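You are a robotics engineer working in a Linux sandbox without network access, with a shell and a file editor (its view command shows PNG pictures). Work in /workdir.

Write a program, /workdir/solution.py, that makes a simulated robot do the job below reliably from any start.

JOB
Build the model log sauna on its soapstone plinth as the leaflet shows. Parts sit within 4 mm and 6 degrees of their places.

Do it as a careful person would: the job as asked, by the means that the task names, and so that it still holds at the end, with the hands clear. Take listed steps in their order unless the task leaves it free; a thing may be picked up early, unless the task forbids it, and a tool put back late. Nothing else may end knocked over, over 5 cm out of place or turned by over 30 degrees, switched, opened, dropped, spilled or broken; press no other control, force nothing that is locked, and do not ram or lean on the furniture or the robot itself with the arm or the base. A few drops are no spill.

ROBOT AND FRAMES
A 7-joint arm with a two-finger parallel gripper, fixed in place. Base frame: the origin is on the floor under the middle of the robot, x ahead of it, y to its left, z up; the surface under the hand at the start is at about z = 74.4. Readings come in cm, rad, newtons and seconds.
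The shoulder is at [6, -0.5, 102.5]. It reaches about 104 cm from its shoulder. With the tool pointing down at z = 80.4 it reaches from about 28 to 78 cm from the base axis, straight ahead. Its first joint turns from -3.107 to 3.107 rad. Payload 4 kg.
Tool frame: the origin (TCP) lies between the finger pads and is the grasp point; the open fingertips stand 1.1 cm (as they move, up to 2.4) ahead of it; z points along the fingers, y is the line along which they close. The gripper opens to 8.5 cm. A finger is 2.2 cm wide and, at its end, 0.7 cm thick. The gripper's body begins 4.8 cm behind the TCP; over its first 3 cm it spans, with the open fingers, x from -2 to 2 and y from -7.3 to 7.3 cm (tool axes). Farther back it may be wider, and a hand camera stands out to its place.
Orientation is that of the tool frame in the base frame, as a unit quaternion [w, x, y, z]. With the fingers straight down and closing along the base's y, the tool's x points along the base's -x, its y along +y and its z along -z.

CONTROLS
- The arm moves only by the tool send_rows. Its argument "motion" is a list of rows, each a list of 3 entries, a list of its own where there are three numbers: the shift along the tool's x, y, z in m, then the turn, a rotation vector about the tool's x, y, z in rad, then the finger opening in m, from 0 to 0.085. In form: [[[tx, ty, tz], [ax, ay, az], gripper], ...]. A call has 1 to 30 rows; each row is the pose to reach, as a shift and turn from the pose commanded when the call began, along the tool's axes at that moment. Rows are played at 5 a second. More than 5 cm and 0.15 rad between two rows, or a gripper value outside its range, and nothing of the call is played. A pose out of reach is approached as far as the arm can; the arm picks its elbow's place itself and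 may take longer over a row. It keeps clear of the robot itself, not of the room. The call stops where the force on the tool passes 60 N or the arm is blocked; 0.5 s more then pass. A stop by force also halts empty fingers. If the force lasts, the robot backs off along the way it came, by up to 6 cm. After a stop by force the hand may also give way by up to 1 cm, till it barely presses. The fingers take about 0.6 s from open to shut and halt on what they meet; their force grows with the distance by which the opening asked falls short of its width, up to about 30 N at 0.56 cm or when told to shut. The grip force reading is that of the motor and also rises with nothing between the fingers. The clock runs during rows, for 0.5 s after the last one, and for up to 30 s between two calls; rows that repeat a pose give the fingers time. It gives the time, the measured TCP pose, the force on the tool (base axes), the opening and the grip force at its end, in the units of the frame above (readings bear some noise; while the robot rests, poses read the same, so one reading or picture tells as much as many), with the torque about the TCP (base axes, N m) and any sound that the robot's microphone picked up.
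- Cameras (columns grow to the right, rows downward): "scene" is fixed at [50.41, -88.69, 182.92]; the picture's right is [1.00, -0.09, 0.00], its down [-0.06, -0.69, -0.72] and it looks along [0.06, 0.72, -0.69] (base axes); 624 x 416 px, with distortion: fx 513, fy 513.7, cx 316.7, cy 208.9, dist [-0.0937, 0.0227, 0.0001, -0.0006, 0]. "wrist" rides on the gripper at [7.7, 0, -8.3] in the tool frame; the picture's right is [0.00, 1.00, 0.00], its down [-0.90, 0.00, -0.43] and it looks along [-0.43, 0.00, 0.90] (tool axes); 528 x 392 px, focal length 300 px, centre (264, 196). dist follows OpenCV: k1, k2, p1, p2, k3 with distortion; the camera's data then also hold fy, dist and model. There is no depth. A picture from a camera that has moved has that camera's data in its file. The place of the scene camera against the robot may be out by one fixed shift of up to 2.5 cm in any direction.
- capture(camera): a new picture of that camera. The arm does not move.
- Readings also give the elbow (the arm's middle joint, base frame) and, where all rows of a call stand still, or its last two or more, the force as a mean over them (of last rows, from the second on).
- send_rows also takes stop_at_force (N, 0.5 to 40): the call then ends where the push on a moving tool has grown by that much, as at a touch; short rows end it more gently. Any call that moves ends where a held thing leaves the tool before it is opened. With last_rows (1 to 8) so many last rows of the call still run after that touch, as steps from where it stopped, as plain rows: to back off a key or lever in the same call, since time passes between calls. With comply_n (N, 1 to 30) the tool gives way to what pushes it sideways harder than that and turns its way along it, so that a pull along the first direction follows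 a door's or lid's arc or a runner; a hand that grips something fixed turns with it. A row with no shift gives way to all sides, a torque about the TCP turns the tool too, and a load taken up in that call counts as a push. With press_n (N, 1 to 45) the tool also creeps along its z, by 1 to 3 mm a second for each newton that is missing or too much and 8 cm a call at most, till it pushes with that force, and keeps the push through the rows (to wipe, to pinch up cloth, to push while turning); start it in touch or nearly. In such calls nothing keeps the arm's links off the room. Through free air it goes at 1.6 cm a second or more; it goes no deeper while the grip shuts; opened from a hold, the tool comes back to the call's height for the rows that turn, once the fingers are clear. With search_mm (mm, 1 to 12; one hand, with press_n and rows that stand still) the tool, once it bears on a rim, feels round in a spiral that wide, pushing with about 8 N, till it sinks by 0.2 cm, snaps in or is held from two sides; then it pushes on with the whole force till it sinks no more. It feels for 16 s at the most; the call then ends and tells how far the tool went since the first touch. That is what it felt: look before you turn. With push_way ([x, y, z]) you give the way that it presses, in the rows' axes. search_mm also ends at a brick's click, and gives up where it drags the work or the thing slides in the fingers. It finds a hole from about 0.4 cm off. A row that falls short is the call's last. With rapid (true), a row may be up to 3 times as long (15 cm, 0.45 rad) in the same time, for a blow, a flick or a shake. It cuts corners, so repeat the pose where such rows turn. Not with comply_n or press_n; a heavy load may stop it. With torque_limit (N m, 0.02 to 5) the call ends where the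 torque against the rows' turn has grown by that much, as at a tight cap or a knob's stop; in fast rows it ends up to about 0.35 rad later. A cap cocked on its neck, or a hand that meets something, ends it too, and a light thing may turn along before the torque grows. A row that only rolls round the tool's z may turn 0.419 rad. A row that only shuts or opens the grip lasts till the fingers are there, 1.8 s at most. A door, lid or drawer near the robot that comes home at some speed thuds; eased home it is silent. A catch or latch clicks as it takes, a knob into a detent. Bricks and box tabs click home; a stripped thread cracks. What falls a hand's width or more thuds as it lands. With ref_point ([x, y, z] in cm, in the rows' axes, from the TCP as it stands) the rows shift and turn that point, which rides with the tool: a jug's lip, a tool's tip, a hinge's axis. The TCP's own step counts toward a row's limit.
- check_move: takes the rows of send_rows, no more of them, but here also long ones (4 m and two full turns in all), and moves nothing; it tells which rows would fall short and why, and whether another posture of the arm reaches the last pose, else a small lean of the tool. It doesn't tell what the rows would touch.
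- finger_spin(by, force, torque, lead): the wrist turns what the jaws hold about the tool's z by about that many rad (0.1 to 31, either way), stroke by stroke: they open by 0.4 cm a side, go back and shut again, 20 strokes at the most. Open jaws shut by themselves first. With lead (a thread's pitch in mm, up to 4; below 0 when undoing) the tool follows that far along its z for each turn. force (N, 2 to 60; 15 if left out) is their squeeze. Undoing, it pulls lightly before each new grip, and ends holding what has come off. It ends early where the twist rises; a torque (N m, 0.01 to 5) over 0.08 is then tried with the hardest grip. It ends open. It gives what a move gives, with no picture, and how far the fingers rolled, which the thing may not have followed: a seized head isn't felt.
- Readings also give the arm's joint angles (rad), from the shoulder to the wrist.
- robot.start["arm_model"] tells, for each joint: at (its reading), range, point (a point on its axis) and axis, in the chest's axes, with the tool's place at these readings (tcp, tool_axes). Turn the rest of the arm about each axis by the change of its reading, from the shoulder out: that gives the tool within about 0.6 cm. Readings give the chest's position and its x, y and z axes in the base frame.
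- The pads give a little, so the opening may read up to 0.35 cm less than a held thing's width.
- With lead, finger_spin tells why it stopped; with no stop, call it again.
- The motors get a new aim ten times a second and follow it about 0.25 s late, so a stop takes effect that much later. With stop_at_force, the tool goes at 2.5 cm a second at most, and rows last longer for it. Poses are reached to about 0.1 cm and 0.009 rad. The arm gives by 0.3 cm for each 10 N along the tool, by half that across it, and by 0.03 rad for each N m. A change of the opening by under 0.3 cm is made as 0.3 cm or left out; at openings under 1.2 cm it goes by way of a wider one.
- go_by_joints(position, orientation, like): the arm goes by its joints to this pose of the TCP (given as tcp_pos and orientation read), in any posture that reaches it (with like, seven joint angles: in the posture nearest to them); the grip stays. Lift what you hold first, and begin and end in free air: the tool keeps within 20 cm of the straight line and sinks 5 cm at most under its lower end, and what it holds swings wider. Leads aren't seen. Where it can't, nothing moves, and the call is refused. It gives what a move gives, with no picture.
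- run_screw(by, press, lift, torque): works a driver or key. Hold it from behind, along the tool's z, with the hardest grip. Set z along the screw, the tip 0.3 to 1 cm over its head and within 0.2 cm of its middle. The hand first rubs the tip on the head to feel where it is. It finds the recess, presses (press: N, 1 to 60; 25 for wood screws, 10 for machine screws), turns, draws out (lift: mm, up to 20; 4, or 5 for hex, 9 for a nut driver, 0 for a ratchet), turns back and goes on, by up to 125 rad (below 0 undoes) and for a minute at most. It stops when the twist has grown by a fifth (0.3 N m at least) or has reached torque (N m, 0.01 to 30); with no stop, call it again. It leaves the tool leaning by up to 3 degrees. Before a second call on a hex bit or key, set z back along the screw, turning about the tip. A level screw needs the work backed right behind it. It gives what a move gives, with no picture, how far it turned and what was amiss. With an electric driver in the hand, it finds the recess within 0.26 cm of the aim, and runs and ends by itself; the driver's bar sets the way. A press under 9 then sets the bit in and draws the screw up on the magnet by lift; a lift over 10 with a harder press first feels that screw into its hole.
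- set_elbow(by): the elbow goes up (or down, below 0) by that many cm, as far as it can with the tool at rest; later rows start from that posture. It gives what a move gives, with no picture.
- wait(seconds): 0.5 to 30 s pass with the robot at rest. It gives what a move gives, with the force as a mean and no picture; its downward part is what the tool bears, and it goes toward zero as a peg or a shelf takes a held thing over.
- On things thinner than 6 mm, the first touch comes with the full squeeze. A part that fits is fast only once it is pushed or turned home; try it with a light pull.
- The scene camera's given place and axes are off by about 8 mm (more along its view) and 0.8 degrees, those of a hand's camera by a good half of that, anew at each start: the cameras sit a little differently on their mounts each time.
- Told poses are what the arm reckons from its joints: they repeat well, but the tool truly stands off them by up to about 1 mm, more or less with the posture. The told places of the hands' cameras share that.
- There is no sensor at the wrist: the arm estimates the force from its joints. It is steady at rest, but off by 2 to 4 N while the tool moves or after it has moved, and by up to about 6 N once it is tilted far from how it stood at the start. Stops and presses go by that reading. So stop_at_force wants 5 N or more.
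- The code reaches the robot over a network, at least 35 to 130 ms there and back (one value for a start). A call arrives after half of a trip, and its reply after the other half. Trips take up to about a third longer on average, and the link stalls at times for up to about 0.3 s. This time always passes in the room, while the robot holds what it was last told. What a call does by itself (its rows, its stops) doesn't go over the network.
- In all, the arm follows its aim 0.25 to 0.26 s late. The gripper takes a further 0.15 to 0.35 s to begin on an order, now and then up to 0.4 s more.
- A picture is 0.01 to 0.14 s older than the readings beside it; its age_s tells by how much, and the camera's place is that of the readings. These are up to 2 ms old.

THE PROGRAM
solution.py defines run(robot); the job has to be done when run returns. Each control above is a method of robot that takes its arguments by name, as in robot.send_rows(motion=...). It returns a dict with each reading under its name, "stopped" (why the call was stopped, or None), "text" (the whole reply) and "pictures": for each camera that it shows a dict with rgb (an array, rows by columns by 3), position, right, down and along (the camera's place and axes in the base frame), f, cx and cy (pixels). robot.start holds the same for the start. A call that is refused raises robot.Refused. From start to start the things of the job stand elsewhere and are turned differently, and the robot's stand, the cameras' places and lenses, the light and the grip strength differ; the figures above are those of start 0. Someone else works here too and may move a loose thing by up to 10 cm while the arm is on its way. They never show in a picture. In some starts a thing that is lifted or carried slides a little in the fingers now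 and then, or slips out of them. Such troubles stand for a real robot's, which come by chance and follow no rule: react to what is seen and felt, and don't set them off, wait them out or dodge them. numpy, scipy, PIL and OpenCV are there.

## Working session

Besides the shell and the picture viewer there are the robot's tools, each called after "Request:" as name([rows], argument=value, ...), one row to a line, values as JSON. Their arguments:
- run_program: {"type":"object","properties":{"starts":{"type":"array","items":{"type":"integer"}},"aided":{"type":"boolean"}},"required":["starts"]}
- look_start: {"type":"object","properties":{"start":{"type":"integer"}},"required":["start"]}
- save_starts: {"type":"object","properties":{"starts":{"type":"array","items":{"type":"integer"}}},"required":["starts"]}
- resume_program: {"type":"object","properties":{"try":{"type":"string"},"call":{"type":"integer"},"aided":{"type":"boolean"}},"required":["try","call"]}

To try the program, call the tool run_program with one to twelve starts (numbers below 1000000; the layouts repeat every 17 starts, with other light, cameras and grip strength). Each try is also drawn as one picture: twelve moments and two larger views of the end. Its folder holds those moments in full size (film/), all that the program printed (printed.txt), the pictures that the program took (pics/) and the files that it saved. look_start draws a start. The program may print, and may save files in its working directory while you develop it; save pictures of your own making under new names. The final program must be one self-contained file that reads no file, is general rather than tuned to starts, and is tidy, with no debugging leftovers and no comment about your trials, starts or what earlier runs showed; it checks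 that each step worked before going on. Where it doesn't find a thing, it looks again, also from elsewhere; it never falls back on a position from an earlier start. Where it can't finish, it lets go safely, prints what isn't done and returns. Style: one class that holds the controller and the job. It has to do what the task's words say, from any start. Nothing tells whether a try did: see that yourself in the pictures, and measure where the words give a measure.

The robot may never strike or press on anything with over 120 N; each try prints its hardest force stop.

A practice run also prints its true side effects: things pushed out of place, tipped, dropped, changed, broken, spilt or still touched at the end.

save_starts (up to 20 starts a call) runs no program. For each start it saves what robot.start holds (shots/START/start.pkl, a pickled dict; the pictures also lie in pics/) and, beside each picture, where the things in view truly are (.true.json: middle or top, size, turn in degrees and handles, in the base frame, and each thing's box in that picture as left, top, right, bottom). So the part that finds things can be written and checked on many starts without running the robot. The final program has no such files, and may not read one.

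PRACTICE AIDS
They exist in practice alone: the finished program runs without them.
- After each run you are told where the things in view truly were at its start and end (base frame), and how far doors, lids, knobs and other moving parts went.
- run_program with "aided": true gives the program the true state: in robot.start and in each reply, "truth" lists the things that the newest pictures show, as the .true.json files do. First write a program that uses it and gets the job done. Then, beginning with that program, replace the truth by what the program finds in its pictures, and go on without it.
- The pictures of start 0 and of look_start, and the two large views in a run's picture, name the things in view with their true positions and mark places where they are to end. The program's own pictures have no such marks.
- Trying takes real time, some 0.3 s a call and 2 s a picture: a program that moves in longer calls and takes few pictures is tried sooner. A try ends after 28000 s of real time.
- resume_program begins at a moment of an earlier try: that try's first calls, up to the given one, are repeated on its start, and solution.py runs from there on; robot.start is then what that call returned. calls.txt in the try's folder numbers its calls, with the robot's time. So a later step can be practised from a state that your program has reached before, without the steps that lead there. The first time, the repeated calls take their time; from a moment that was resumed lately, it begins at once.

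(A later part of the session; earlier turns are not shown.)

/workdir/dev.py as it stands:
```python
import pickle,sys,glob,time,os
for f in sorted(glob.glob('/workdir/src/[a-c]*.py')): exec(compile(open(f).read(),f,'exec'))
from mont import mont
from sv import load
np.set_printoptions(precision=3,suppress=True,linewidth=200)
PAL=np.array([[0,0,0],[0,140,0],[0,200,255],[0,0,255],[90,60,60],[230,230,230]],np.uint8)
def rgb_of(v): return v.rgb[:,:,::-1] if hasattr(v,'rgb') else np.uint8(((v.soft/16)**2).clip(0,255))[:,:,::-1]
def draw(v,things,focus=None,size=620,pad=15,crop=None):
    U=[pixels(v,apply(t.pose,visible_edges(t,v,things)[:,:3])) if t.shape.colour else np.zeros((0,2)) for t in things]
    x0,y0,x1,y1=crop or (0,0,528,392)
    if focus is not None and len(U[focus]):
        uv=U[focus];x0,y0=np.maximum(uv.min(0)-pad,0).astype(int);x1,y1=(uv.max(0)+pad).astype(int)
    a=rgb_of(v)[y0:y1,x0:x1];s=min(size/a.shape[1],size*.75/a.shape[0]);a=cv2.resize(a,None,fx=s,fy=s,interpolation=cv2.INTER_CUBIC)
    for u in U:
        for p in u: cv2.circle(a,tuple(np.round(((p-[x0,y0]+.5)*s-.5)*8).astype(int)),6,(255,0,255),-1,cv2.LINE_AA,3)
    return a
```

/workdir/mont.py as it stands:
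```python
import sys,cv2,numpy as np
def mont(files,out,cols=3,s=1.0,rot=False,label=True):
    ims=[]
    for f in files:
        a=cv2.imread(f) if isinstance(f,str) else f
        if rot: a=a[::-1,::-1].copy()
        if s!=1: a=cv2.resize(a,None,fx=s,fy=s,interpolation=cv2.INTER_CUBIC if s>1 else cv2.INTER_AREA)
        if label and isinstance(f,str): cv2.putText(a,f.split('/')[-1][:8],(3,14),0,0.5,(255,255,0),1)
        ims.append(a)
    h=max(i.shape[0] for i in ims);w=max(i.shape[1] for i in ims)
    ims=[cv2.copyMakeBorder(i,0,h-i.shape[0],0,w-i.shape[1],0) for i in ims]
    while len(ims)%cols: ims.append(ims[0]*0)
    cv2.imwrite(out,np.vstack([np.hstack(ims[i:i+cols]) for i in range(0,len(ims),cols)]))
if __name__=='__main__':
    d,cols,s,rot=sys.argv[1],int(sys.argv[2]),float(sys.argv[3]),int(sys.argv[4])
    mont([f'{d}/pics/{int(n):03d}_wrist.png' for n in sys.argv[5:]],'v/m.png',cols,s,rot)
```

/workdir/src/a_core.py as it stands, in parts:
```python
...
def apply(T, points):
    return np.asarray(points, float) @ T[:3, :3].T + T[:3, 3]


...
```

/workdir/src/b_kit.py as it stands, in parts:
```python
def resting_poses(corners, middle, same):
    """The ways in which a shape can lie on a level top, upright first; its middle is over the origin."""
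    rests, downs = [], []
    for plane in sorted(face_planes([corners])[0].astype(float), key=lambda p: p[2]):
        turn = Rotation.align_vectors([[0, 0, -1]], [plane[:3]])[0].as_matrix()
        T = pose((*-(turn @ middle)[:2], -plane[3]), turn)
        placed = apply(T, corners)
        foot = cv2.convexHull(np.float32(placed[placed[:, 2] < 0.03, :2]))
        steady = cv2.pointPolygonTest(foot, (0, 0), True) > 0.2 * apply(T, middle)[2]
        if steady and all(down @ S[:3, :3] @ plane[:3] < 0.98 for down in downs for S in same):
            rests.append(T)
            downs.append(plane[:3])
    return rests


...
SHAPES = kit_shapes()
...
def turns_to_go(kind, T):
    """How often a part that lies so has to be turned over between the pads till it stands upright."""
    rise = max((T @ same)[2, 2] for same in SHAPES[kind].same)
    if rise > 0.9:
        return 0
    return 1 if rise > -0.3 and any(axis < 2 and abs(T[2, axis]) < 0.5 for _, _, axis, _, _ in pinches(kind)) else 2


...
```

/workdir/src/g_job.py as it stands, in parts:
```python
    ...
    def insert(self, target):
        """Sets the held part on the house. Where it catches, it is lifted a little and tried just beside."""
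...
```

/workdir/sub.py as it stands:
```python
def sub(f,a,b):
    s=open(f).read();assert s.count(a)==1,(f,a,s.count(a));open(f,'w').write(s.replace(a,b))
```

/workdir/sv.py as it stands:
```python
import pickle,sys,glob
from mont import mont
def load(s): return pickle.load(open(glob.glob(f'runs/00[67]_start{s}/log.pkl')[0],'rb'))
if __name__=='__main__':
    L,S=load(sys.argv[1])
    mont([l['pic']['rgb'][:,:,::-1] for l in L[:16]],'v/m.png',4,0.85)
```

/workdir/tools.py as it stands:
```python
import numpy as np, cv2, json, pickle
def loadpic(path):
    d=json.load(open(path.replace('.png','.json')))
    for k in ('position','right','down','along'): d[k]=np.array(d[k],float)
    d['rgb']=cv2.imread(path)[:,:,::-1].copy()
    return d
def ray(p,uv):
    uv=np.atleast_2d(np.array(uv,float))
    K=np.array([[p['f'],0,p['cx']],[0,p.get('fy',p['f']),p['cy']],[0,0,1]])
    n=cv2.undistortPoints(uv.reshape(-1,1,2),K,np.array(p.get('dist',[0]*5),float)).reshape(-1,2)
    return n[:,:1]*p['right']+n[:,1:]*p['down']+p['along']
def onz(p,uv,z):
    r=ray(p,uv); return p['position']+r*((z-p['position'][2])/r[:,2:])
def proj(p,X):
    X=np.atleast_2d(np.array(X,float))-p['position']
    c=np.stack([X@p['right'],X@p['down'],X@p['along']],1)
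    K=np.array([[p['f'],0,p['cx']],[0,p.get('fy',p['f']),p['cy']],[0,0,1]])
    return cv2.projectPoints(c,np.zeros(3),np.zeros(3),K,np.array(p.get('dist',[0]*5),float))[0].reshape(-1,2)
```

```bash
cd /workdir && cat ev.sh && cat show.py dev2.py t24.py && ls runs
```

```text
#!/bin/bash
# ev.sh RUN start... : unusual lines only
r=$1; shift
for s in "$@"; do echo "== $s"; awk '/choose/{k=$3 ($4 ~ /log/ ? "" : "")} /SLID/{print k, prev} /MOVED|LOST|park|stock|down False|plinth\?|Error|NOTE/{print k, $0} /confirm/{x=($4=="log")?$5:$4; if (x<0.5) print k,$0} /placed/{x=($4=="log")?$5:$4; y=($4=="log")?$6:$5; if (x<0.5||y>0.2) print k,$0} / seat /{if ($3>0.25) print k,$0} {prev=$0}' runs/${r}_start$s/trace.txt | sed 's/  */ /g; s/array//g' | cut -c1-${W:-110} | head -${N:-40}; done
# show.py RUN cols size overlay n1 n2 ...   (env CROP=x0,y0,x1,y1)
from dev2 import *
run,cols,size,ov=sys.argv[1],int(sys.argv[2]),int(sys.argv[3]),int(sys.argv[4]);ims=[]
crop=os.environ.get('CROP');crop=crop and tuple(map(int,crop.split(',')))
for n in sys.argv[5:]:
    if ':' in n: run,n=n.split(':')
    n=int(n)
    b,v=at(run,n);T=b.things() if ov==2 else []
    if b.held and ov and b.hold is not None: b.held.pose=v.tool@b.hold;T=T+[b.held]
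    a=draw(v,T,None,size,crop=crop);cv2.putText(a,str(n),(3,16),0,.55,(255,255,0),1);ims.append(a)
mont(ims,'v/m.png',cols)
from dev import *
exec(compile(''.join(open(f).read() for f in sorted(glob.glob('/workdir/src/[d-y]*.py'))),'cls','exec'))
SaunaBuilder.trace=lambda self,*a: print(*a) if getattr(self,'verbose',0) else None
def builder(S): return SaunaBuilder(SimpleNamespace(start=S))
def ready(s):
    L,S=load(s);V=[read_picture(l['pic'],l['gap']) for l in L];b=builder(S)
    b.mount_error,P=pickle.load(open('/workdir/cal.pkl','rb'))[s];b.plinth=thing_of('plinth',P);b.table=P[2,3]
    b.palette=palette_of(V[:12]);b.prepare(V);b.mat=b.outline_mat(V[:12]);return b,V,S
def onz(v,uv,z):
    r=v.camera[:3,:3]@np.r_[(np.array(uv)-v.centre)/v.f,1];return v.camera[:3,3]+r*(z-v.camera[2,3])/r[2]
import tools
def restore(b, st):
    un = lambda p: p and thing_of(p[0], p[1], p[2] and solid(p[2]))
    for k in ('grip', 'mount_error', 'palette', 'table', 'mat', 'hold', 'width','gap'): setattr(b, k, st[k])
    b.palette=(*b.palette,0.72)[:3];b.plinth = un(st['plinth']); b.held = un(st['held']); b.loose = [un(p) for p in st['loose']]; b.built = [un(p) for p in st['built']]
_S0=None
@functools.cache
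def snaps(run): return pickle.load(open(rundir(run)+'/snaps.pkl','rb'))[0]
def rundir(run): return sorted(glob.glob('/workdir/runs/*'+str(run)+'*' if '_' in str(run) else '/workdir/runs/*_start%s'%run))[-1]
def at(run,n,state=None):
    global _S0
    if _S0 is None: _S0=pickle.load(open('/workdir/shots/0/start.pkl','rb'))
    b=builder(_S0);st=snaps(run)[n];restore(b,snaps(run)[state or n]);b.gap=st['gap']
    p=tools.loadpic(sorted(glob.glob(rundir(run)+'/pics/*_wrist.png'),key=lambda f:int(f.split('/')[-1].split('_')[0]))[list(snaps(run)).index(n)-len(snaps(run))]);v=read_picture(p,st['gap']);v.rgb=p['rgb']
    b.aim=b.tool=v.tool
    return b,b.prepare([v])[0]
from t12 import *
np.set_printoptions(precision=2,suppress=True)
for run in sorted(glob.glob('runs/%s_*'%sys.argv[1])):
    run=run[5:];S=snaps(run);ns=list(S)
    last=[int(l.split()[0]) for l in open(rundir(run)+'/trace.txt') if 'survey' in l]
    if not last or last[0]==ns[-1]: continue
    st=S[ns[ns.index(last[0])+1]];tr=[t for v in pickle_truth(run).values() for t in v if 'plinth' in t['name']][0]
    lg=[t for v in pickle_truth(run).values() for t in v if 'short' in t['name']][0]
    z=np.mean([tr['centre'][2]-1.32,tr['foot_top_z'][0],tr['foot_top_z'][1]-2.64,lg['centre'][2]-1.26,lg['foot_top_z'][1]-2.52])
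    print(run,'dz %.2f'%(st['table']-z),apply(st['plinth'][1],(0,-.25,0))[:2]-tr['centre'][:2],st['mount_error'][:3,3],np.degrees(rotvec(st['mount_error'])),[l.split()[2:4] for l in open(rundir(run)+'/trace.txt') if 'survey' in l][0])
002_start4
003_start4
005_start30
006_start102
006_start103
006_start104
006_start105
006_start106
006_start107
006_start108
006_start109
006_start110
007_start111
007_start112
007_start113
007_start114
007_start115
007_start116
007_start117
007_start118
008_start104
009_start104
010_start102
010_start103
010_start105
010_start110
011_start104
011_start106
011_start107
011_start108
011_start109
011_start110
011_start111
011_start112
011_start113
011_start114
011_start115
011_start116
012_start103
012_start104
012_start109
012_start110
012_start112
012_start113
012_start114
012_start116
013_start103
013_start119
013_start120
013_start122
013_start123
013_start124
013_start125
013_start128
013_start132
013_start134
013_start135
013_start136
```

Request:
run_program(starts=[128,135,136,137])

```text
start 128: the program ran to its end; ended at 858 s after 482 calls; force stops 0; side effects: none; picture: runs/014_start128/film.png
truly, at the start (base frame, cm): soapstone plinth middle [50.7, 33.0, 75.9], turned -48.0 degrees; short log middle [6.7, 56.8, 75.8], turned 152.0 degrees; short log middle [29.2, 35.0, 75.8], turned -44.0 degrees; short log middle [13.3, 59.6, 75.8], turned 143.0 degrees; short log middle [29.5, 40.7, 75.8], turned -46.0 degrees; short log middle [16.2, 44.0, 75.8], turned -47.0 degrees; short log middle [31.8, 44.2, 75.8], turned -48.0 degrees; long log middle [28.4, 57.1, 75.8], turned -44.0 degrees; long log middle [28.9, 62.8, 75.8], turned -50.0 degrees; long log middle [26.0, 74.8, 75.8], turned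 125.0 degrees; long log middle [48.4, 69.5, 75.8], turned 115.0 degrees; stub log middle [48.1, 54.7, 75.8], turned 37.0 degrees; stub log middle [47.0, 17.2, 75.8], turned -174.0 degrees; stub log middle [54.0, 53.5, 75.8], turned 60.0 degrees; stub log middle [61.7, 45.6, 75.8], turned -97.0 degrees; log gable middle [68.6, 9.1, 77.5], turned 133.0 degrees
truly, at the end (base frame, cm): soapstone plinth middle [50.7, 33.0, 75.9], turned -48.0 degrees; short log middle [55.5, 28.0, 77.2], turned 42.0 degrees; short log middle [55.6, 28.0, 79.8], turned 42.0 degrees; short log middle [46.5, 38.3, 79.8], turned 42.0 degrees; short log middle [55.5, 28.0, 82.4], turned 42.0 degrees; short log middle [46.5, 38.2, 77.2], turned 42.0 degrees; short log middle [46.5, 38.2, 82.4], turned 42.0 degrees; long log middle [54.4, 36.2, 81.1], turned -48.0 degrees; long log middle [54.4, 36.1, 78.5], turned -48.0 degrees; long log middle [54.3, 36.1, 83.7], turned 132.0 degrees; long log middle [47.6, 30.1, 83.7], turned -48.0 degrees; stub log middle [43.7, 34.5, 81.1], turned 131.0 degrees; stub log middle [51.6, 25.7, 78.5], turned -48.0 degrees; stub log middle [43.7, 34.5, 78.5], turned 132.0 degrees; log gable middle [46.4, 38.2, 86.6], turned 41.0 degrees; red model door middle [47.7, 30.1, 79.2], turned 131.0 degrees
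built 20 calls 482 real 782 cpu 52 lost 0

start 135: the program ran to its end; ended at 748 s after 417 calls; force stops 0; side effects: none; picture: runs/014_start135/film.png
truly, at the start (base frame, cm): soapstone plinth middle [55.3, 27.1, 74.7], turned -45.0 degrees; short log middle [18.0, 41.0, 74.6], turned 154.0 degrees; short log middle [31.1, 29.3, 74.6], turned -49.0 degrees; short log middle [17.0, 50.5, 74.6], turned -37.0 degrees; short log middle [32.8, 33.7, 74.6], turned -44.0 degrees; short log middle [24.0, 49.1, 74.6], turned -44.0 degrees; short log middle [36.3, 35.5, 74.6], turned -47.0 degrees; long log middle [31.1, 48.7, 74.6], turned -39.0 degrees; long log middle [30.6, 57.7, 74.6], turned -49.0 degrees; long log middle [35.8, 59.9, 74.6], turned -41.0 degrees; long log middle [39.6, 73.1, 74.6], turned -74.0 degrees; stub log middle [30.8, 23.7, 74.6], turned -47.0 degrees; stub log middle [45.0, 40.9, 74.6], turned -73.0 degrees; stub log middle [54.0, 65.7, 74.6], turned 177.0 degrees; stub log middle [49.6, 44.4, 74.6], turned 135.0 degrees; log gable middle [43.0, 19.0, 76.3], turned -42.0 degrees
truly, at the end (base frame, cm): soapstone plinth middle [55.3, 27.1, 74.7], turned -45.0 degrees; short log middle [50.8, 32.1, 76.0], turned -135.0 degrees; short log middle [60.3, 22.4, 78.6], turned 45.0 degrees; short log middle [60.3, 22.4, 76.0], turned 45.0 degrees; short log middle [50.7, 32.1, 81.2], turned -136.0 degrees; short log middle [50.8, 32.1, 78.6], turned 45.0 degrees; short log middle [60.3, 22.5, 81.2], turned 44.0 degrees; long log middle [58.8, 30.4, 82.5], turned -45.0 degrees; long log middle [58.8, 30.4, 79.9], turned -45.0 degrees; long log middle [58.8, 30.4, 77.3], turned 134.0 degrees; long log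 middle [52.3, 24.1, 82.5], turned -45.0 degrees; stub log middle [56.5, 19.9, 77.3], turned -45.0 degrees; stub log middle [56.5, 20.0, 79.9], turned -45.0 degrees; stub log middle [48.2, 28.3, 77.3], turned 134.0 degrees; log gable middle [60.4, 22.4, 85.4], turned 45.0 degrees; red model door middle [52.3, 24.0, 78.0], turned -45.0 degrees
built 20 calls 417 real 681 cpu 55 lost 0

start 136: the program ran to its end; ended at 1947 s after 940 calls; force stops 0; side effects: none; picture: runs/014_start136/film.png
truly, at the start (base frame, cm): soapstone plinth middle [55.6, 7.4, 75.7], turned -51.0 degrees; short log middle [21.9, 27.5, 75.6], turned -43.0 degrees; short log middle [33.1, 15.6, 75.6], turned -53.0 degrees; short log middle [23.3, 31.6, 75.6], turned -41.0 degrees; short log middle [40.1, 20.8, 75.6], turned -34.0 degrees; short log middle [30.2, 33.1, 75.6], turned -50.0 degrees; short log middle [62.0, 34.6, 75.6], turned -51.0 degrees; long log middle [35.3, 36.6, 75.6], turned -48.0 degrees; long log middle [35.4, 42.2, 75.6], turned -44.0 degrees; long log middle [41.2, 42.4, 75.6], turned -39.0 degrees; long log middle [42.6, 47.5, 75.6], turned -42.0 degrees; stub log middle [59.1, 30.4, 75.6], turned -34.0 degrees; stub log middle [47.2, 59.6, 75.6], turned -138.0 degrees; stub log middle [55.7, 50.0, 75.6], turned -14.0 degrees; stub log middle [66.8, 22.1, 75.6], turned 33.0 degrees; log gable middle [93.1, -23.2, 77.3], turned -108.0 degrees
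truly, at the end (base frame, cm): soapstone plinth middle [55.6, 7.4, 75.7], turned -51.0 degrees; short log middle [51.5, 12.9, 82.2], turned 38.0 degrees; short log middle [60.0, 2.3, 77.1], turned -142.0 degrees; short log middle [60.0, 2.3, 82.2], turned 38.0 degrees; short log middle [60.0, 2.3, 79.6], turned -142.0 degrees; short log middle [51.5, 12.9, 79.6], turned 38.0 degrees; short log middle [51.5, 12.9, 77.1], turned 38.0 degrees; long log middle [59.3, 10.4, 83.5], turned -52.0 degrees; long log middle [52.3, 4.8, 83.5], turned 128.0 degrees; long log middle [59.3, 10.4, 80.9], turned -51.0 degrees; long log middle [59.3, 10.4, 78.3], turned -51.0 degrees; stub log middle [55.9, 0.2, 80.9], turned -52.0 degrees; stub log middle [55.9, 0.2, 78.3], turned -51.0 degrees; log gable middle [74.6, -11.4, 75.3], turned -68.0 degrees; log gable middle [51.5, 12.9, 86.5], turned -141.0 degrees; red model door middle [52.2, 4.8, 79.0], turned -52.0 degrees
Not done: the gable of step 9 and all that follows it.
built 17 calls 940 real 1573 cpu 179 lost 3

start 137: the program ran to its end; ended at 1186 s after 645 calls; force stops 0; side effects: none; picture: runs/014_start137/film.png
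truly, at the start (base frame, cm): soapstone plinth middle [52.6, 31.8, 74.7], turned -136.0 degrees; short log middle [9.5, 55.8, 74.6], turned -44.0 degrees; short log middle [35.6, 36.6, 74.6], turned 37.0 degrees; short log middle [14.2, 59.2, 74.6], turned -46.0 degrees; short log middle [23.5, 41.0, 74.6], turned -27.0 degrees; short log middle [19.7, 60.4, 74.6], turned -49.0 degrees; short log middle [30.3, 45.5, 74.6], turned -51.0 degrees; long log middle [26.2, 60.6, 74.6], turned -56.0 degrees; long log middle [35.2, 59.0, 74.6], turned -47.0 degrees; long log middle [42.1, 62.0, 74.6], turned -52.0 degrees; long log middle [52.1, 81.7, 74.6], turned -15.0 degrees; stub log middle [39.5, 20.1, 74.6], turned 56.0 degrees; stub log middle [45.6, 47.4, 74.6], turned 106.0 degrees; stub log middle [53.6, 54.0, 74.6], turned -140.0 degrees; stub log middle [55.5, 50.4, 74.6], turned 44.0 degrees; log gable middle [59.1, 12.7, 76.3], turned -47.0 degrees
truly, at the end (base frame, cm): soapstone plinth middle [52.6, 31.8, 74.7], turned -136.0 degrees; short log middle [57.6, 36.4, 76.0], turned -46.0 degrees; short log middle [57.6, 36.5, 78.6], turned -45.0 degrees; short log middle [47.9, 26.8, 78.6], turned -45.0 degrees; short log middle [25.9, 45.9, 74.2], turned -24.0 degrees; short log middle [57.6, 36.4, 81.2], turned -46.0 degrees; short log middle [47.9, 26.9, 76.0], turned -45.0 degrees; long log middle [26.2, 60.6, 74.6], turned -56.0 degrees; long log middle [55.9, 28.4, 77.3], turned 44.0 degrees; long log middle [55.9, 28.5, 79.9], turned 44.0 degrees; long log middle [52.1, 81.7, 74.6], turned -15.0 degrees; stub log middle [45.4, 30.7, 77.3], turned -135.0 degrees; stub log middle [53.8, 39.0, 77.3], turned 45.0 degrees; stub log middle [45.4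, 30.7, 79.9], turned -136.0 degrees; stub log middle [53.8, 39.0, 79.9], turned 44.0 degrees; log gable middle [59.1, 12.7, 76.3], turned -47.0 degrees
Not done: the short log of step 7 and all that follows it.
built 13 calls 645 real 1055 cpu 152 lost 3
```

```bash
cd /workdir && N=60 W=170 ./ev.sh 014 136 137; N=12 ./ev.sh 014 128 135
```

```text
== 136
 43 stock 21 miss {} extra {} []
stove 52 park [75.13 11.02 74.38] [0. 0. 1.]
short 128 hold 0.58 [0.04 0.12] -4.5
stub 160 LOST stub log [60.56 24.59 85.4 ] 0.56
stub 188 stock 14 miss {} extra {} [('stub log', ([61.16, 30.22, 75.28]), ([0., 1., 0.]))]
stub 192 stock 16 miss {} extra {} [('stub log', ([61.17, 30.21, 75.28]), ([0., 1., 0.]))]
stub 197 stock 18 miss {} extra {} [('stub log', ([61.16, 30.21, 75.28]), ([0., 1., 0.]))]
short 255 hold 0.55 [0.05 0.26] -7.3
stub 272 hold 0.52 [-0.01 0.08] 2.5
stub 288 park [59.25 29.2 77.98] [-1. 0. 0.]
stub 289 LOST stub log [59.33 31.64 83.4 ] 1.29
stub 316 stock 14 miss {} extra {} [('stub log', ([58.9 , 28.2 , 77.98]), ([-1., 0., 0.]))]
stub 320 stock 16 miss {} extra {} [('stub log', ([58.96, 28.16, 77.98]), ([-1., 0., 0.]))]
stub 325 stock 18 miss {} extra {} [('stub log', ([59.03, 28.11, 77.98]), ([-1., 0., 0.]))]
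stub 325 NOTE posture
stub 335 park [56.84 25.56 77.98] [-1. 0. 0.]
stub 348 confirm stub log 0.45 0.28 1.6 [0. 0. 7. 0. 0. 0.]
stub 354 park [52.41 27.6 76.9 ] [ 0. 0. -1.]
stub 359 hold 0.54 [-0.05 -0.04] 3.5
long 400 down False [-0.05 -0.06 0.03] 0.14 [-1.9, -2.8, 3.7]
short 414 hold 0.59 [-0.01 0.18] 2.5
gable 480 hold 0.68 [0. 0.36] 0.5
gable 497 park [ 70.78 -12.62 74.38] [0. 0. 1.]
gable 503 down False [0.08 0.07 0.5 ] 0.43 [0.0, -1.5, 2.7]
gable 507 down False [ 0.11 -0.07 0.5 ] 0.58 [0.3, -1.9, 2.9]
gable 510 down False [ 0.17 -0.01 0.52] 0.57 [-0.7, -2.0, 2.7]
gable 514 placed gable 0.98 0.21 0.0
gable 514 NOTE second look
gable 528 LOST gable [ 71.02 -12.68 84.04] 0.56
gable 557 stock 15 miss {} extra {} [('gable', ([ 71.81, -12.45, 75.28]), ([0., 1., 0.]))]
gable 561 stock 17 miss {} extra {} [('gable', ([ 71.82, -12.46, 75.28]), ([0., 1., 0.]))]
gable 566 stock 19 miss {} extra {} [('gable', ([ 71.81, -12.45, 75.28]), ([0., 1., 0.]))]
gable 594 stock 14 miss {} extra {} [('gable', ([ 71.79, -12.42, 75.28]), ([0., 1., 0.]))]
gable 598 stock 16 miss {} extra {} [('gable', ([ 71.82, -12.46, 75.28]), ([0., 1., 0.]))]
gable 603 stock 18 miss {} extra {} [('gable', ([ 71.82, -12.46, 75.28]), ([0., 1., 0.]))]
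gable 631 stock 14 miss {} extra {} [('gable', ([ 71.78, -12.42, 75.28]), ([0., 1., 0.]))]
gable 636 stock 16 miss {} extra {} [('gable', ([ 71.82, -12.46, 75.28]), ([0., 1., 0.]))]
gable 641 stock 18 miss {} extra {} [('gable', ([ 71.82, -12.46, 75.28]), ([0., 1., 0.]))]
gable 669 stock 14 miss {} extra {} [('gable', ([ 71.8 , -12.43, 75.28]), ([0., 1., 0.]))]
gable 673 stock 16 miss {} extra {} [('gable', ([ 71.82, -12.47, 75.28]), ([0., 1., 0.]))]
gable 678 stock 18 miss {} extra {} [('gable', ([ 71.82, -12.47, 75.28]), ([0., 1., 0.]))]
gable 706 stock 14 miss {} extra {} [('gable', ([ 71.78, -12.41, 75.28]), ([0., 1., 0.]))]
gable 710 stock 16 miss {} extra {} [('gable', ([ 71.82, -12.46, 75.28]), ([0., 1., 0.]))]
gable 715 stock 18 miss {} extra {} [('gable', ([ 71.82, -12.46, 75.28]), ([0., 1., 0.]))]
gable 743 stock 14 miss {} extra {} [('gable', ([ 71.78, -12.41, 75.28]), ([0., 1., 0.]))]
gable 747 stock 16 miss {} extra {} [('gable', ([ 71.82, -12.48, 75.28]), ([0., 1., 0.]))]
gable 752 stock 18 miss {} extra {} [('gable', ([ 71.83, -12.48, 75.28]), ([0., 1., 0.]))]
gable 780 stock 14 miss {} extra {} [('gable', ([ 71.82, -12.44, 75.28]), ([0., 1., 0.]))]
gable 785 stock 16 miss {} extra {} [('gable', ([ 71.83, -12.46, 75.28]), ([0., 1., 0.]))]
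gable 790 stock 18 miss {} extra {} [('gable', ([ 71.81, -12.48, 75.28]), ([0., 1., 0.]))]
gable 818 stock 14 miss {} extra {} [('gable', ([ 71.79, -12.42, 75.28]), ([0., 1., 0.]))]
gable 823 stock 16 miss {} extra {} [('gable', ([ 71.83, -12.46, 75.28]), ([0., 1., 0.]))]
gable 828 stock 18 miss {} extra {} [('gable', ([ 71.83, -12.46, 75.28]), ([0., 1., 0.]))]
gable 856 stock 14 miss {} extra {} [('gable', ([ 71.79, -12.42, 75.28]), ([0., 1., 0.]))]
gable 860 stock 16 miss {} extra {} [('gable', ([ 71.83, -12.47, 75.28]), ([0., 1., 0.]))]
gable 865 stock 18 miss {} extra {} [('gable', ([ 71.83, -12.47, 75.28]), ([0., 1., 0.]))]
gable 893 stock 14 miss {} extra {} [('gable', ([ 71.79, -12.41, 75.28]), ([0., 1., 0.]))]
gable 897 stock 16 miss {} extra {} [('gable', ([ 71.82, -12.45, 75.28]), ([0., 1., 0.]))]
gable 902 stock 18 miss {} extra {} [('gable', ([ 71.81, -12.46, 75.28]), ([0., 1., 0.]))]
gable 930 stock 14 miss {} extra {} [('gable', ([ 71.8 , -12.42, 75.28]), ([0., 1., 0.]))]
== 137
 43 stock 21 miss {'chimney': 1} extra {'lump': 1} [('lump', ([46.12, 14.38, 73.37]), ([0., 0., 1.]))]
 48 stock 23 miss {} extra {} []
stove 55 MOVED
stove 88 stock 15 miss {} extra {} []
door 117 LOST door [68.72 15.9 87.35] 4.61
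door 144 stock 14 miss {} extra {} []
short 172 LOST short log [23.57 40.89 80.67] 0.58
short 199 stock 14 miss {} extra {} [('short log', ([24.18, 41.75, 74.27]), ([0., 1., 0.]))]
short 203 stock 16 miss {} extra {} [('short log', ([24.17, 41.74, 74.27]), ([0., 1., 0.]))]
short 208 stock 18 miss {} extra {} [('short log', ([24.17, 41.74, 74.27]), ([0., 1., 0.]))]
short 208 NOTE posture
short 217 LOST short log [ 9.62 55.88 80.71] 0.58
short 245 stock 14 miss {} extra {} [('short log', ([24.17, 41.69, 74.27]), ([0., 1., 0.]))]
short 249 stock 16 miss {} extra {} [('short log', ([24.17, 41.7 , 74.27]), ([0., 1., 0.]))]
short 254 stock 18 miss {} extra {} [('short log', ([24.16, 41.71, 74.27]), ([0., 1., 0.]))]
long 331 hold 0.64 [-0. 0.18] 1.5
short 347 hold 0.56 [-0. 0.3] -0.0
short 363 hold 0.76 [0.04 0.08] -2.8
short 445 park [25.56 44.64 74.27] [0. 1. 0.]
short 450 down False [-0.02 0.02 0.38] 0.27 [0.3, 1.3, 0.0]
short 451 hold 0.90 [-0. 0.34] 0.0
short 463 park [25.55 44.65 74.27] [0. 1. 0.]
short 480 park [25.49 44.67 74.27] [0. 1. 0.]
short 497 park [25.48 44.68 74.27] [0. 1. 0.]
short 514 park [25.5 44.67 74.27] [0. 1. 0.]
short 531 park [25.49 44.67 74.27] [0. 1. 0.]
short 548 park [25.44 44.7 74.27] [0. 1. 0.]
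short 565 park [25.4 44.71 74.27] [0. 1. 0.]
short 583 park [25.44 44.69 74.27] [0. 1. 0.]
short 601 park [25.48 44.68 74.27] [0. 1. 0.]
short 618 park [25.5 44.67 74.27] [0. 1. 0.]
short 635 park [25.45 44.69 74.27] [0. 1. 0.]
== 128
 47 stock 22 miss {} extra {} []
long 318 stock 15 miss {} extra {} []
long 331 down False [ 0.03 -0.04 0.7 ] 0.32 [-0.1, -0.2, 0.3]
long 332 seat 0.68 [-0.07 -0.03 0.66] [0. 0. 0.]
long 334 down False [0.03 0. 0.74] 0.18 [0.0, 0.0, 1.0]
long 335 seat 0.69 [ 0.07 -0.04 0.68] [0.08 0. 0. ]
long 338 down False [-0.01 0.06 0.71] 0.18 [-0.8, 1.2, 1.1]
long 339 seat 0.69 [0.08 0.04 0.68] [0.04 0.08 0. ]
long 341 down False [0.04 0.04 0.72] 0.18 [0.0, 1.0, 1.5]
long 342 seat 0.70 [-0.12 -0. 0.69] [-0.12 0.08 0. ]
long 344 down False [0.02 0.05 0.7 ] 0.18 [0.5, 1.1, 0.4]
long 345 seat 0.69 [-0.03 0.07 0.68] [-0.04 0.16 0. ]
== 135
 46 stock 22 miss {} extra {} []
stub 230 park [47.31 56.52 73.41] [0. 0. 1.]
gable 353 down False [0.04 0.01 0.61] 0.52 [0.1, 0.5, 0.6]
gable 354 seat 0.63 [-0.03 0.04 0.59] [0. 0. 0.]
```

```bash
cd /workdir && cat exp1.py; cat dev.py; cat sub.py; grep -n "LOST" runs/01*/trace.txt; sed -n '156,161p;168,173p' runs/014_start137/calls.txt | cut -c1-200; grep -B6 -A2 "528 LOST" runs/014_start136/trace.txt; grep -B8 -A2 "445   park" runs/014_start137/trace.txt
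```

```text
def EXPERIMENT(b):
    T0=pose((50,28,100))@spin('z',35)@spin('x',180)
    b.jump(T0);b.aim=T0
    def rep(tag,T): b.trace(tag,((b.tool[:3,3]-T[:3,3])*10).round(1),np.degrees(rotvec(b.tool@inv(T))).round(2))
    rep('jump',T0)
    for i in range(3): b.play([b.aim]);rep(' hold',T0)
    for d in ((3,0,0),(0,0,0),(0,3,0),(0,0,0),(0,0,3),(0,0,0)):
        T=pose(d)@T0;b.move(T,1.5);rep('move %s'%(d,),T)
        for i in range(2): b.play([b.aim]);rep(' hold',T)
        b.note(b.robot.wait(seconds=2));rep(' wait',T)
    for k in range(8):
        T=pose((0.03*(k+1),0,0))@T0;b.move(T);rep('step x %.1f'%(.3*(k+1)),T0)
    b.move(raised(T0,3));rep('up',raised(T0,3))
    for k in range(10):
        T=raised(T0,3-.3*(k+1));b.move(T,.15);rep('desc',T)
    for st in (1,.4,.15):
        b.move(pose((2,2,3))@T0);b.move(raised(T0,3));b.move(T0,st,stop_at_force=8);rep('force desc %s'%st,T0)
import pickle,sys,glob,time,os
for f in sorted(glob.glob('/workdir/src/[a-c]*.py')): exec(compile(open(f).read(),f,'exec'))
from mont import mont
from sv import load
np.set_printoptions(precision=3,suppress=True,linewidth=200)
PAL=np.array([[0,0,0],[0,140,0],[0,200,255],[0,0,255],[90,60,60],[230,230,230]],np.uint8)
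def rgb_of(v): return v.rgb[:,:,::-1] if hasattr(v,'rgb') else np.uint8(((v.soft/16)**2).clip(0,255))[:,:,::-1]
def draw(v,things,focus=None,size=620,pad=15,crop=None):
    U=[pixels(v,apply(t.pose,visible_edges(t,v,things)[:,:3])) if t.shape.colour else np.zeros((0,2)) for t in things]
    x0,y0,x1,y1=crop or (0,0,528,392)
    if focus is not None and len(U[focus]):
        uv=U[focus];x0,y0=np.maximum(uv.min(0)-pad,0).astype(int);x1,y1=(uv.max(0)+pad).astype(int)
    a=rgb_of(v)[y0:y1,x0:x1];s=min(size/a.shape[1],size*.75/a.shape[0]);a=cv2.resize(a,None,fx=s,fy=s,interpolation=cv2.INTER_CUBIC)
    for u in U:
        for p in u: cv2.circle(a,tuple(np.round(((p-[x0,y0]+.5)*s-.5)*8).astype(int)),6,(255,0,255),-1,cv2.LINE_AA,3)
    return a
def sub(f,a,b):
    s=open(f).read();assert s.count(a)==1,(f,a,s.count(a));open(f,'w').write(s.replace(a,b))
runs/011_start116/trace.txt:88: 146 LOST stub log [63.49 33.89 82.44] 0.59
runs/013_start124/trace.txt:41: 105 LOST short log [22.15 38.63 82.43] 0.61
runs/013_start124/trace.txt:53: 176 LOST short log [28.05 38.35 83.46] 0.57
runs/014_start136/trace.txt:80: 160 LOST stub log [60.56 24.59 85.4 ] 0.56
runs/014_start136/trace.txt:153: 289 LOST stub log [59.33 31.64 83.4 ] 1.29
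runs/014_start136/trace.txt:293: 528 LOST gable [ 71.02 -12.68  84.04] 0.56
runs/014_start137/trace.txt:28: 117 LOST door [68.72 15.9  87.35] 4.61
runs/014_start137/trace.txt:48: 172 LOST short log [23.57 40.89 80.67] 0.58
runs/014_start137/trace.txt:59: 217 LOST short log [ 9.62 55.88 80.71] 0.58
156 360.7 s send_rows
157 362.4 s send_rows
158 362.5 s capture
159 363.9 s send_rows
160 365.3 s send_rows
161 367.0 s send_rows
168 384.2 s send_rows
169 386.4 s send_rows
170 387.8 s send_rows
171 387.8 s capture
172 389.4 s send_rows
173 389.5 s capture
 520   q [-0.18  1.01 -0.1   0.64  0.08  1.49  1.23]
 520 choose gable [ 70.97 -12.69  74.39] cost 0.00 0.06 3.4 [0.   0.   5.22] [-0. -0. -1.]
 523   confirm gable 0.98 0.03 0.0 [ 0.  0. 31.  0.  0.  0.]
 526   gap 1.79 40.1 [ 0.02 -0.02  0.01] [-0.09  1.09  0.29  0.88 -0.28  1.21 -0.91]
 527   gripped 0.82 0.95 0.00 [ 0.   -0.   -0.01]
 528   play 0.08 0.0 time: 1026.8 | tcp_pos: [71.02, -12.68, 84.04] | orientation: [0.001, 0.814, -0.581, -0.001] | wrist_force: [-1.4, 0.5, 1.4] | moment: [-0.06, 0.01, 0.07] | finger_gap: 0.56 | grip_force: 0.0 | joint angles: [-0.089, 1.04, 0.3, 0.831, -0.265, 1.302, -0.923] | elbow: [42.18, -3.8, 123.61] | joints allow a turn about the tool's z of: [2.269, -4.363] | chest position: [0.0, -0.01, 102.49] | chest axes: [[1.0, 0.0, 0.0], [
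 528 LOST gable [ 71.02 -12.68  84.04] 0.56
 557 stock 15 miss {} extra {} [('gable', array([ 71.81, -12.45,  75.28]), array([0., 1., 0.]))]
 561 stock 17 miss {} extra {} [('gable', array([ 71.82, -12.46,  75.28]), array([0., 1., 0.]))]
 432   house 0.66 0.03 True
 432   seat 0.02 [ 0.01 -0.01 -0.01] [0. 0. 0.]
 436   placed short log 0.82 0.03 0.3
 436   q [ 0.77  0.89  0.39  0.93 -0.31  1.37 -1.25]
 436 choose short log [24.16 41.71 74.27] cost 0.00 21.00 4.1 [ 0.   -1.26  1.79] [ 0.  0. -1.]
 439   confirm short log 0.76 0.02 0.0 [ 0.  0. 32.  0.  0.  0.]
 442   gap 2.53 30.5 [ 0.06 -0.01  0.  ] [ 0.9   0.81 -0.41  1.77  0.48  0.66  1.24]
 443   gripped 0.65 0.71 0.00 [-0.09 -0.    0.03]
 445   park [25.56 44.64 74.27] [0. 1. 0.]
 447   hold 0.96 [0. 0.] 0.0
 450   play 0.38 0.3 time: 949.9 | tcp_pos: [25.96, 45.85, 76.43] | orientation: [-0.002, 0.207, 0.978, 0.0] | wrist_force: [0.3, 1.3, 0.0] | moment: [-0.17, 0.17, 0.0] | finger_gap: 2.53 | grip_force: 30.9 | joint angles: [0.92, 0.845, -0.386, 1.649, 0.429, 0.73, 1.215] | elbow: [25.49, 24.62, 130.6] | joints allow a turn about the tool's z of: [5.411, -2.269] | chest position: [0.0, -0.0, 102.48] | chest axes: [[1.0, 0.0, 0.0], [0.0, 1.0
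```

```bash
cd /workdir && python3 - <<'E'
from sub import sub
sub('src/a_core.py','> 0.2 * apply(T, middle)[2]','> 0.08 * apply(T, middle)[2]')
E
python3 - <<'E'
import sys;sys.path.insert(0,'/workdir')
from dev import *
np.set_printoptions(precision=2,suppress=True)
for k,s in SHAPES.items():
    if s.colour!='stone': print(k,[(tuple(r[2,:3].round(2).tolist()),turns_to_go(k,r)) for r in s.rests])
E
```

```text
long log [((0.0, 0.0, 1.0), 0), ((0.0, 1.0, 0.0), 2)]
short log [((0.0, 0.0, 1.0), 0), ((0.0, 1.0, 0.0), 2)]
stub log [((0.0, 0.0, 1.0), 0), ((1.0, 0.0, 0.0), 1), ((0.0, 1.0, 0.0), 2), ((-1.0, 0.0, 0.0), 1)]
gable [((0.0, 0.0, 1.0), 0), ((0.0, 1.0, 0.0), 2), ((0.51, 0.0, -0.86), 2)]
roof [((0.0, 0.0, 1.0), 0), ((1.0, 0.0, 0.0), 1), ((0.0, 0.74, -0.68), 2), ((-0.0, 0.0, -1.0), 2)]
door [((0.0, 0.0, 1.0), 0), ((1.0, 0.0, 0.0), 1), ((0.0, 1.0, 0.0), 1), ((-0.0, 0.0, -1.0), 2)]
stove [((0.0, 0.0, 1.0), 0), ((1.0, 0.0, 0.0), 1), ((-0.0, 0.0, -1.0), 2)]
chimney [((0.0, 0.0, 1.0), 0), ((1.0, 0.0, 0.06), 1), ((-0.0, 0.0, -1.0), 2)]Traceback (most recent call last):
  File "<stdin>", line 2, in <module>
  File "/workdir/sub.py", line 2, in sub
    s=open(f).read();assert s.count(a)==1,(f,a,s.count(a));open(f,'w').write(s.replace(a,b))
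                            ^^^^^^^^^^^^^
AssertionError: ('src/a_core.py', '> 0.2 * apply(T, middle)[2]', 0)
```

```bash
cd /workdir && grep -n "steady" src/*.py; sed -n '160,175p' runs/014_start137/trace.txt | cut -c1-150 | head -5; grep "450   play" runs/014_start137/trace.txt | head -1 | cut -c400-; grep -c "play" runs/014_start137/trace.txt; ls runs/014_start137; head -c 600 runs/014_start137/calls.txt
```

```text
src/b_kit.py:11:        steady = cv2.pointPolygonTest(foot, (0, 0), True) > 0.2 * apply(T, middle)[2]
src/b_kit.py:12:        if steady and all(down @ S[:3, :3] @ plane[:3] < 0.98 for down in downs for S in same):
 383   seat 0.03 [ 0.04 -0.03  0.02] [0. 0. 0.]
 387   placed stub log 0.86 0.02 0.0
 387   q [ 0.69  0.81  0.02  1.1  -0.02  1.23  0.11]
 387 choose stub log [53.58 53.93 73.37] cost 0.54 1.33 3.4 [-1.55  0.    2.7 ] [ 0.07  0.06 -1.  ]
 389   confirm stub log 0.96 0.05 0.2 [ 0.  0. 15.  0.  0.  0.]
8] | chest axes: [[1.0, 0.0, 0.0], [0.0, 1.0
4
calls.txt
film
film.png
pics
printed.txt
snaps.pkl
solution.py
trace.txt
1 2.4 s send_rows
2 10.2 s go_by_joints
3 10.3 s capture
4 13.3 s send_rows
5 13.3 s capture
6 16.7 s send_rows
7 16.8 s capture
8 20.2 s send_rows
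9 20.2 s capture
10 23.6 s send_rows
11 23.7 s capture
12 27.3 s send_rows
13 27.4 s capture
14 30.8 s send_rows
15 30.8 s capture
16 34.3 s send_rows
17 34.3 s capture
18 38.2 s send_rows
19 38.2 s capture
20 42.5 s send_rows
21 42.5 s capture
22 46.2 s send_rows
23 46.3 s capture
24 51.3 s send_rows
25 51.4 s capture
26 55.0 s send_rows
27 55.1 s capture
28 58.6 s send_rows
29 58.6 s capture
30 67.1 s send_rows
31 67.2 s capture
32 71.8 s send_ro
```

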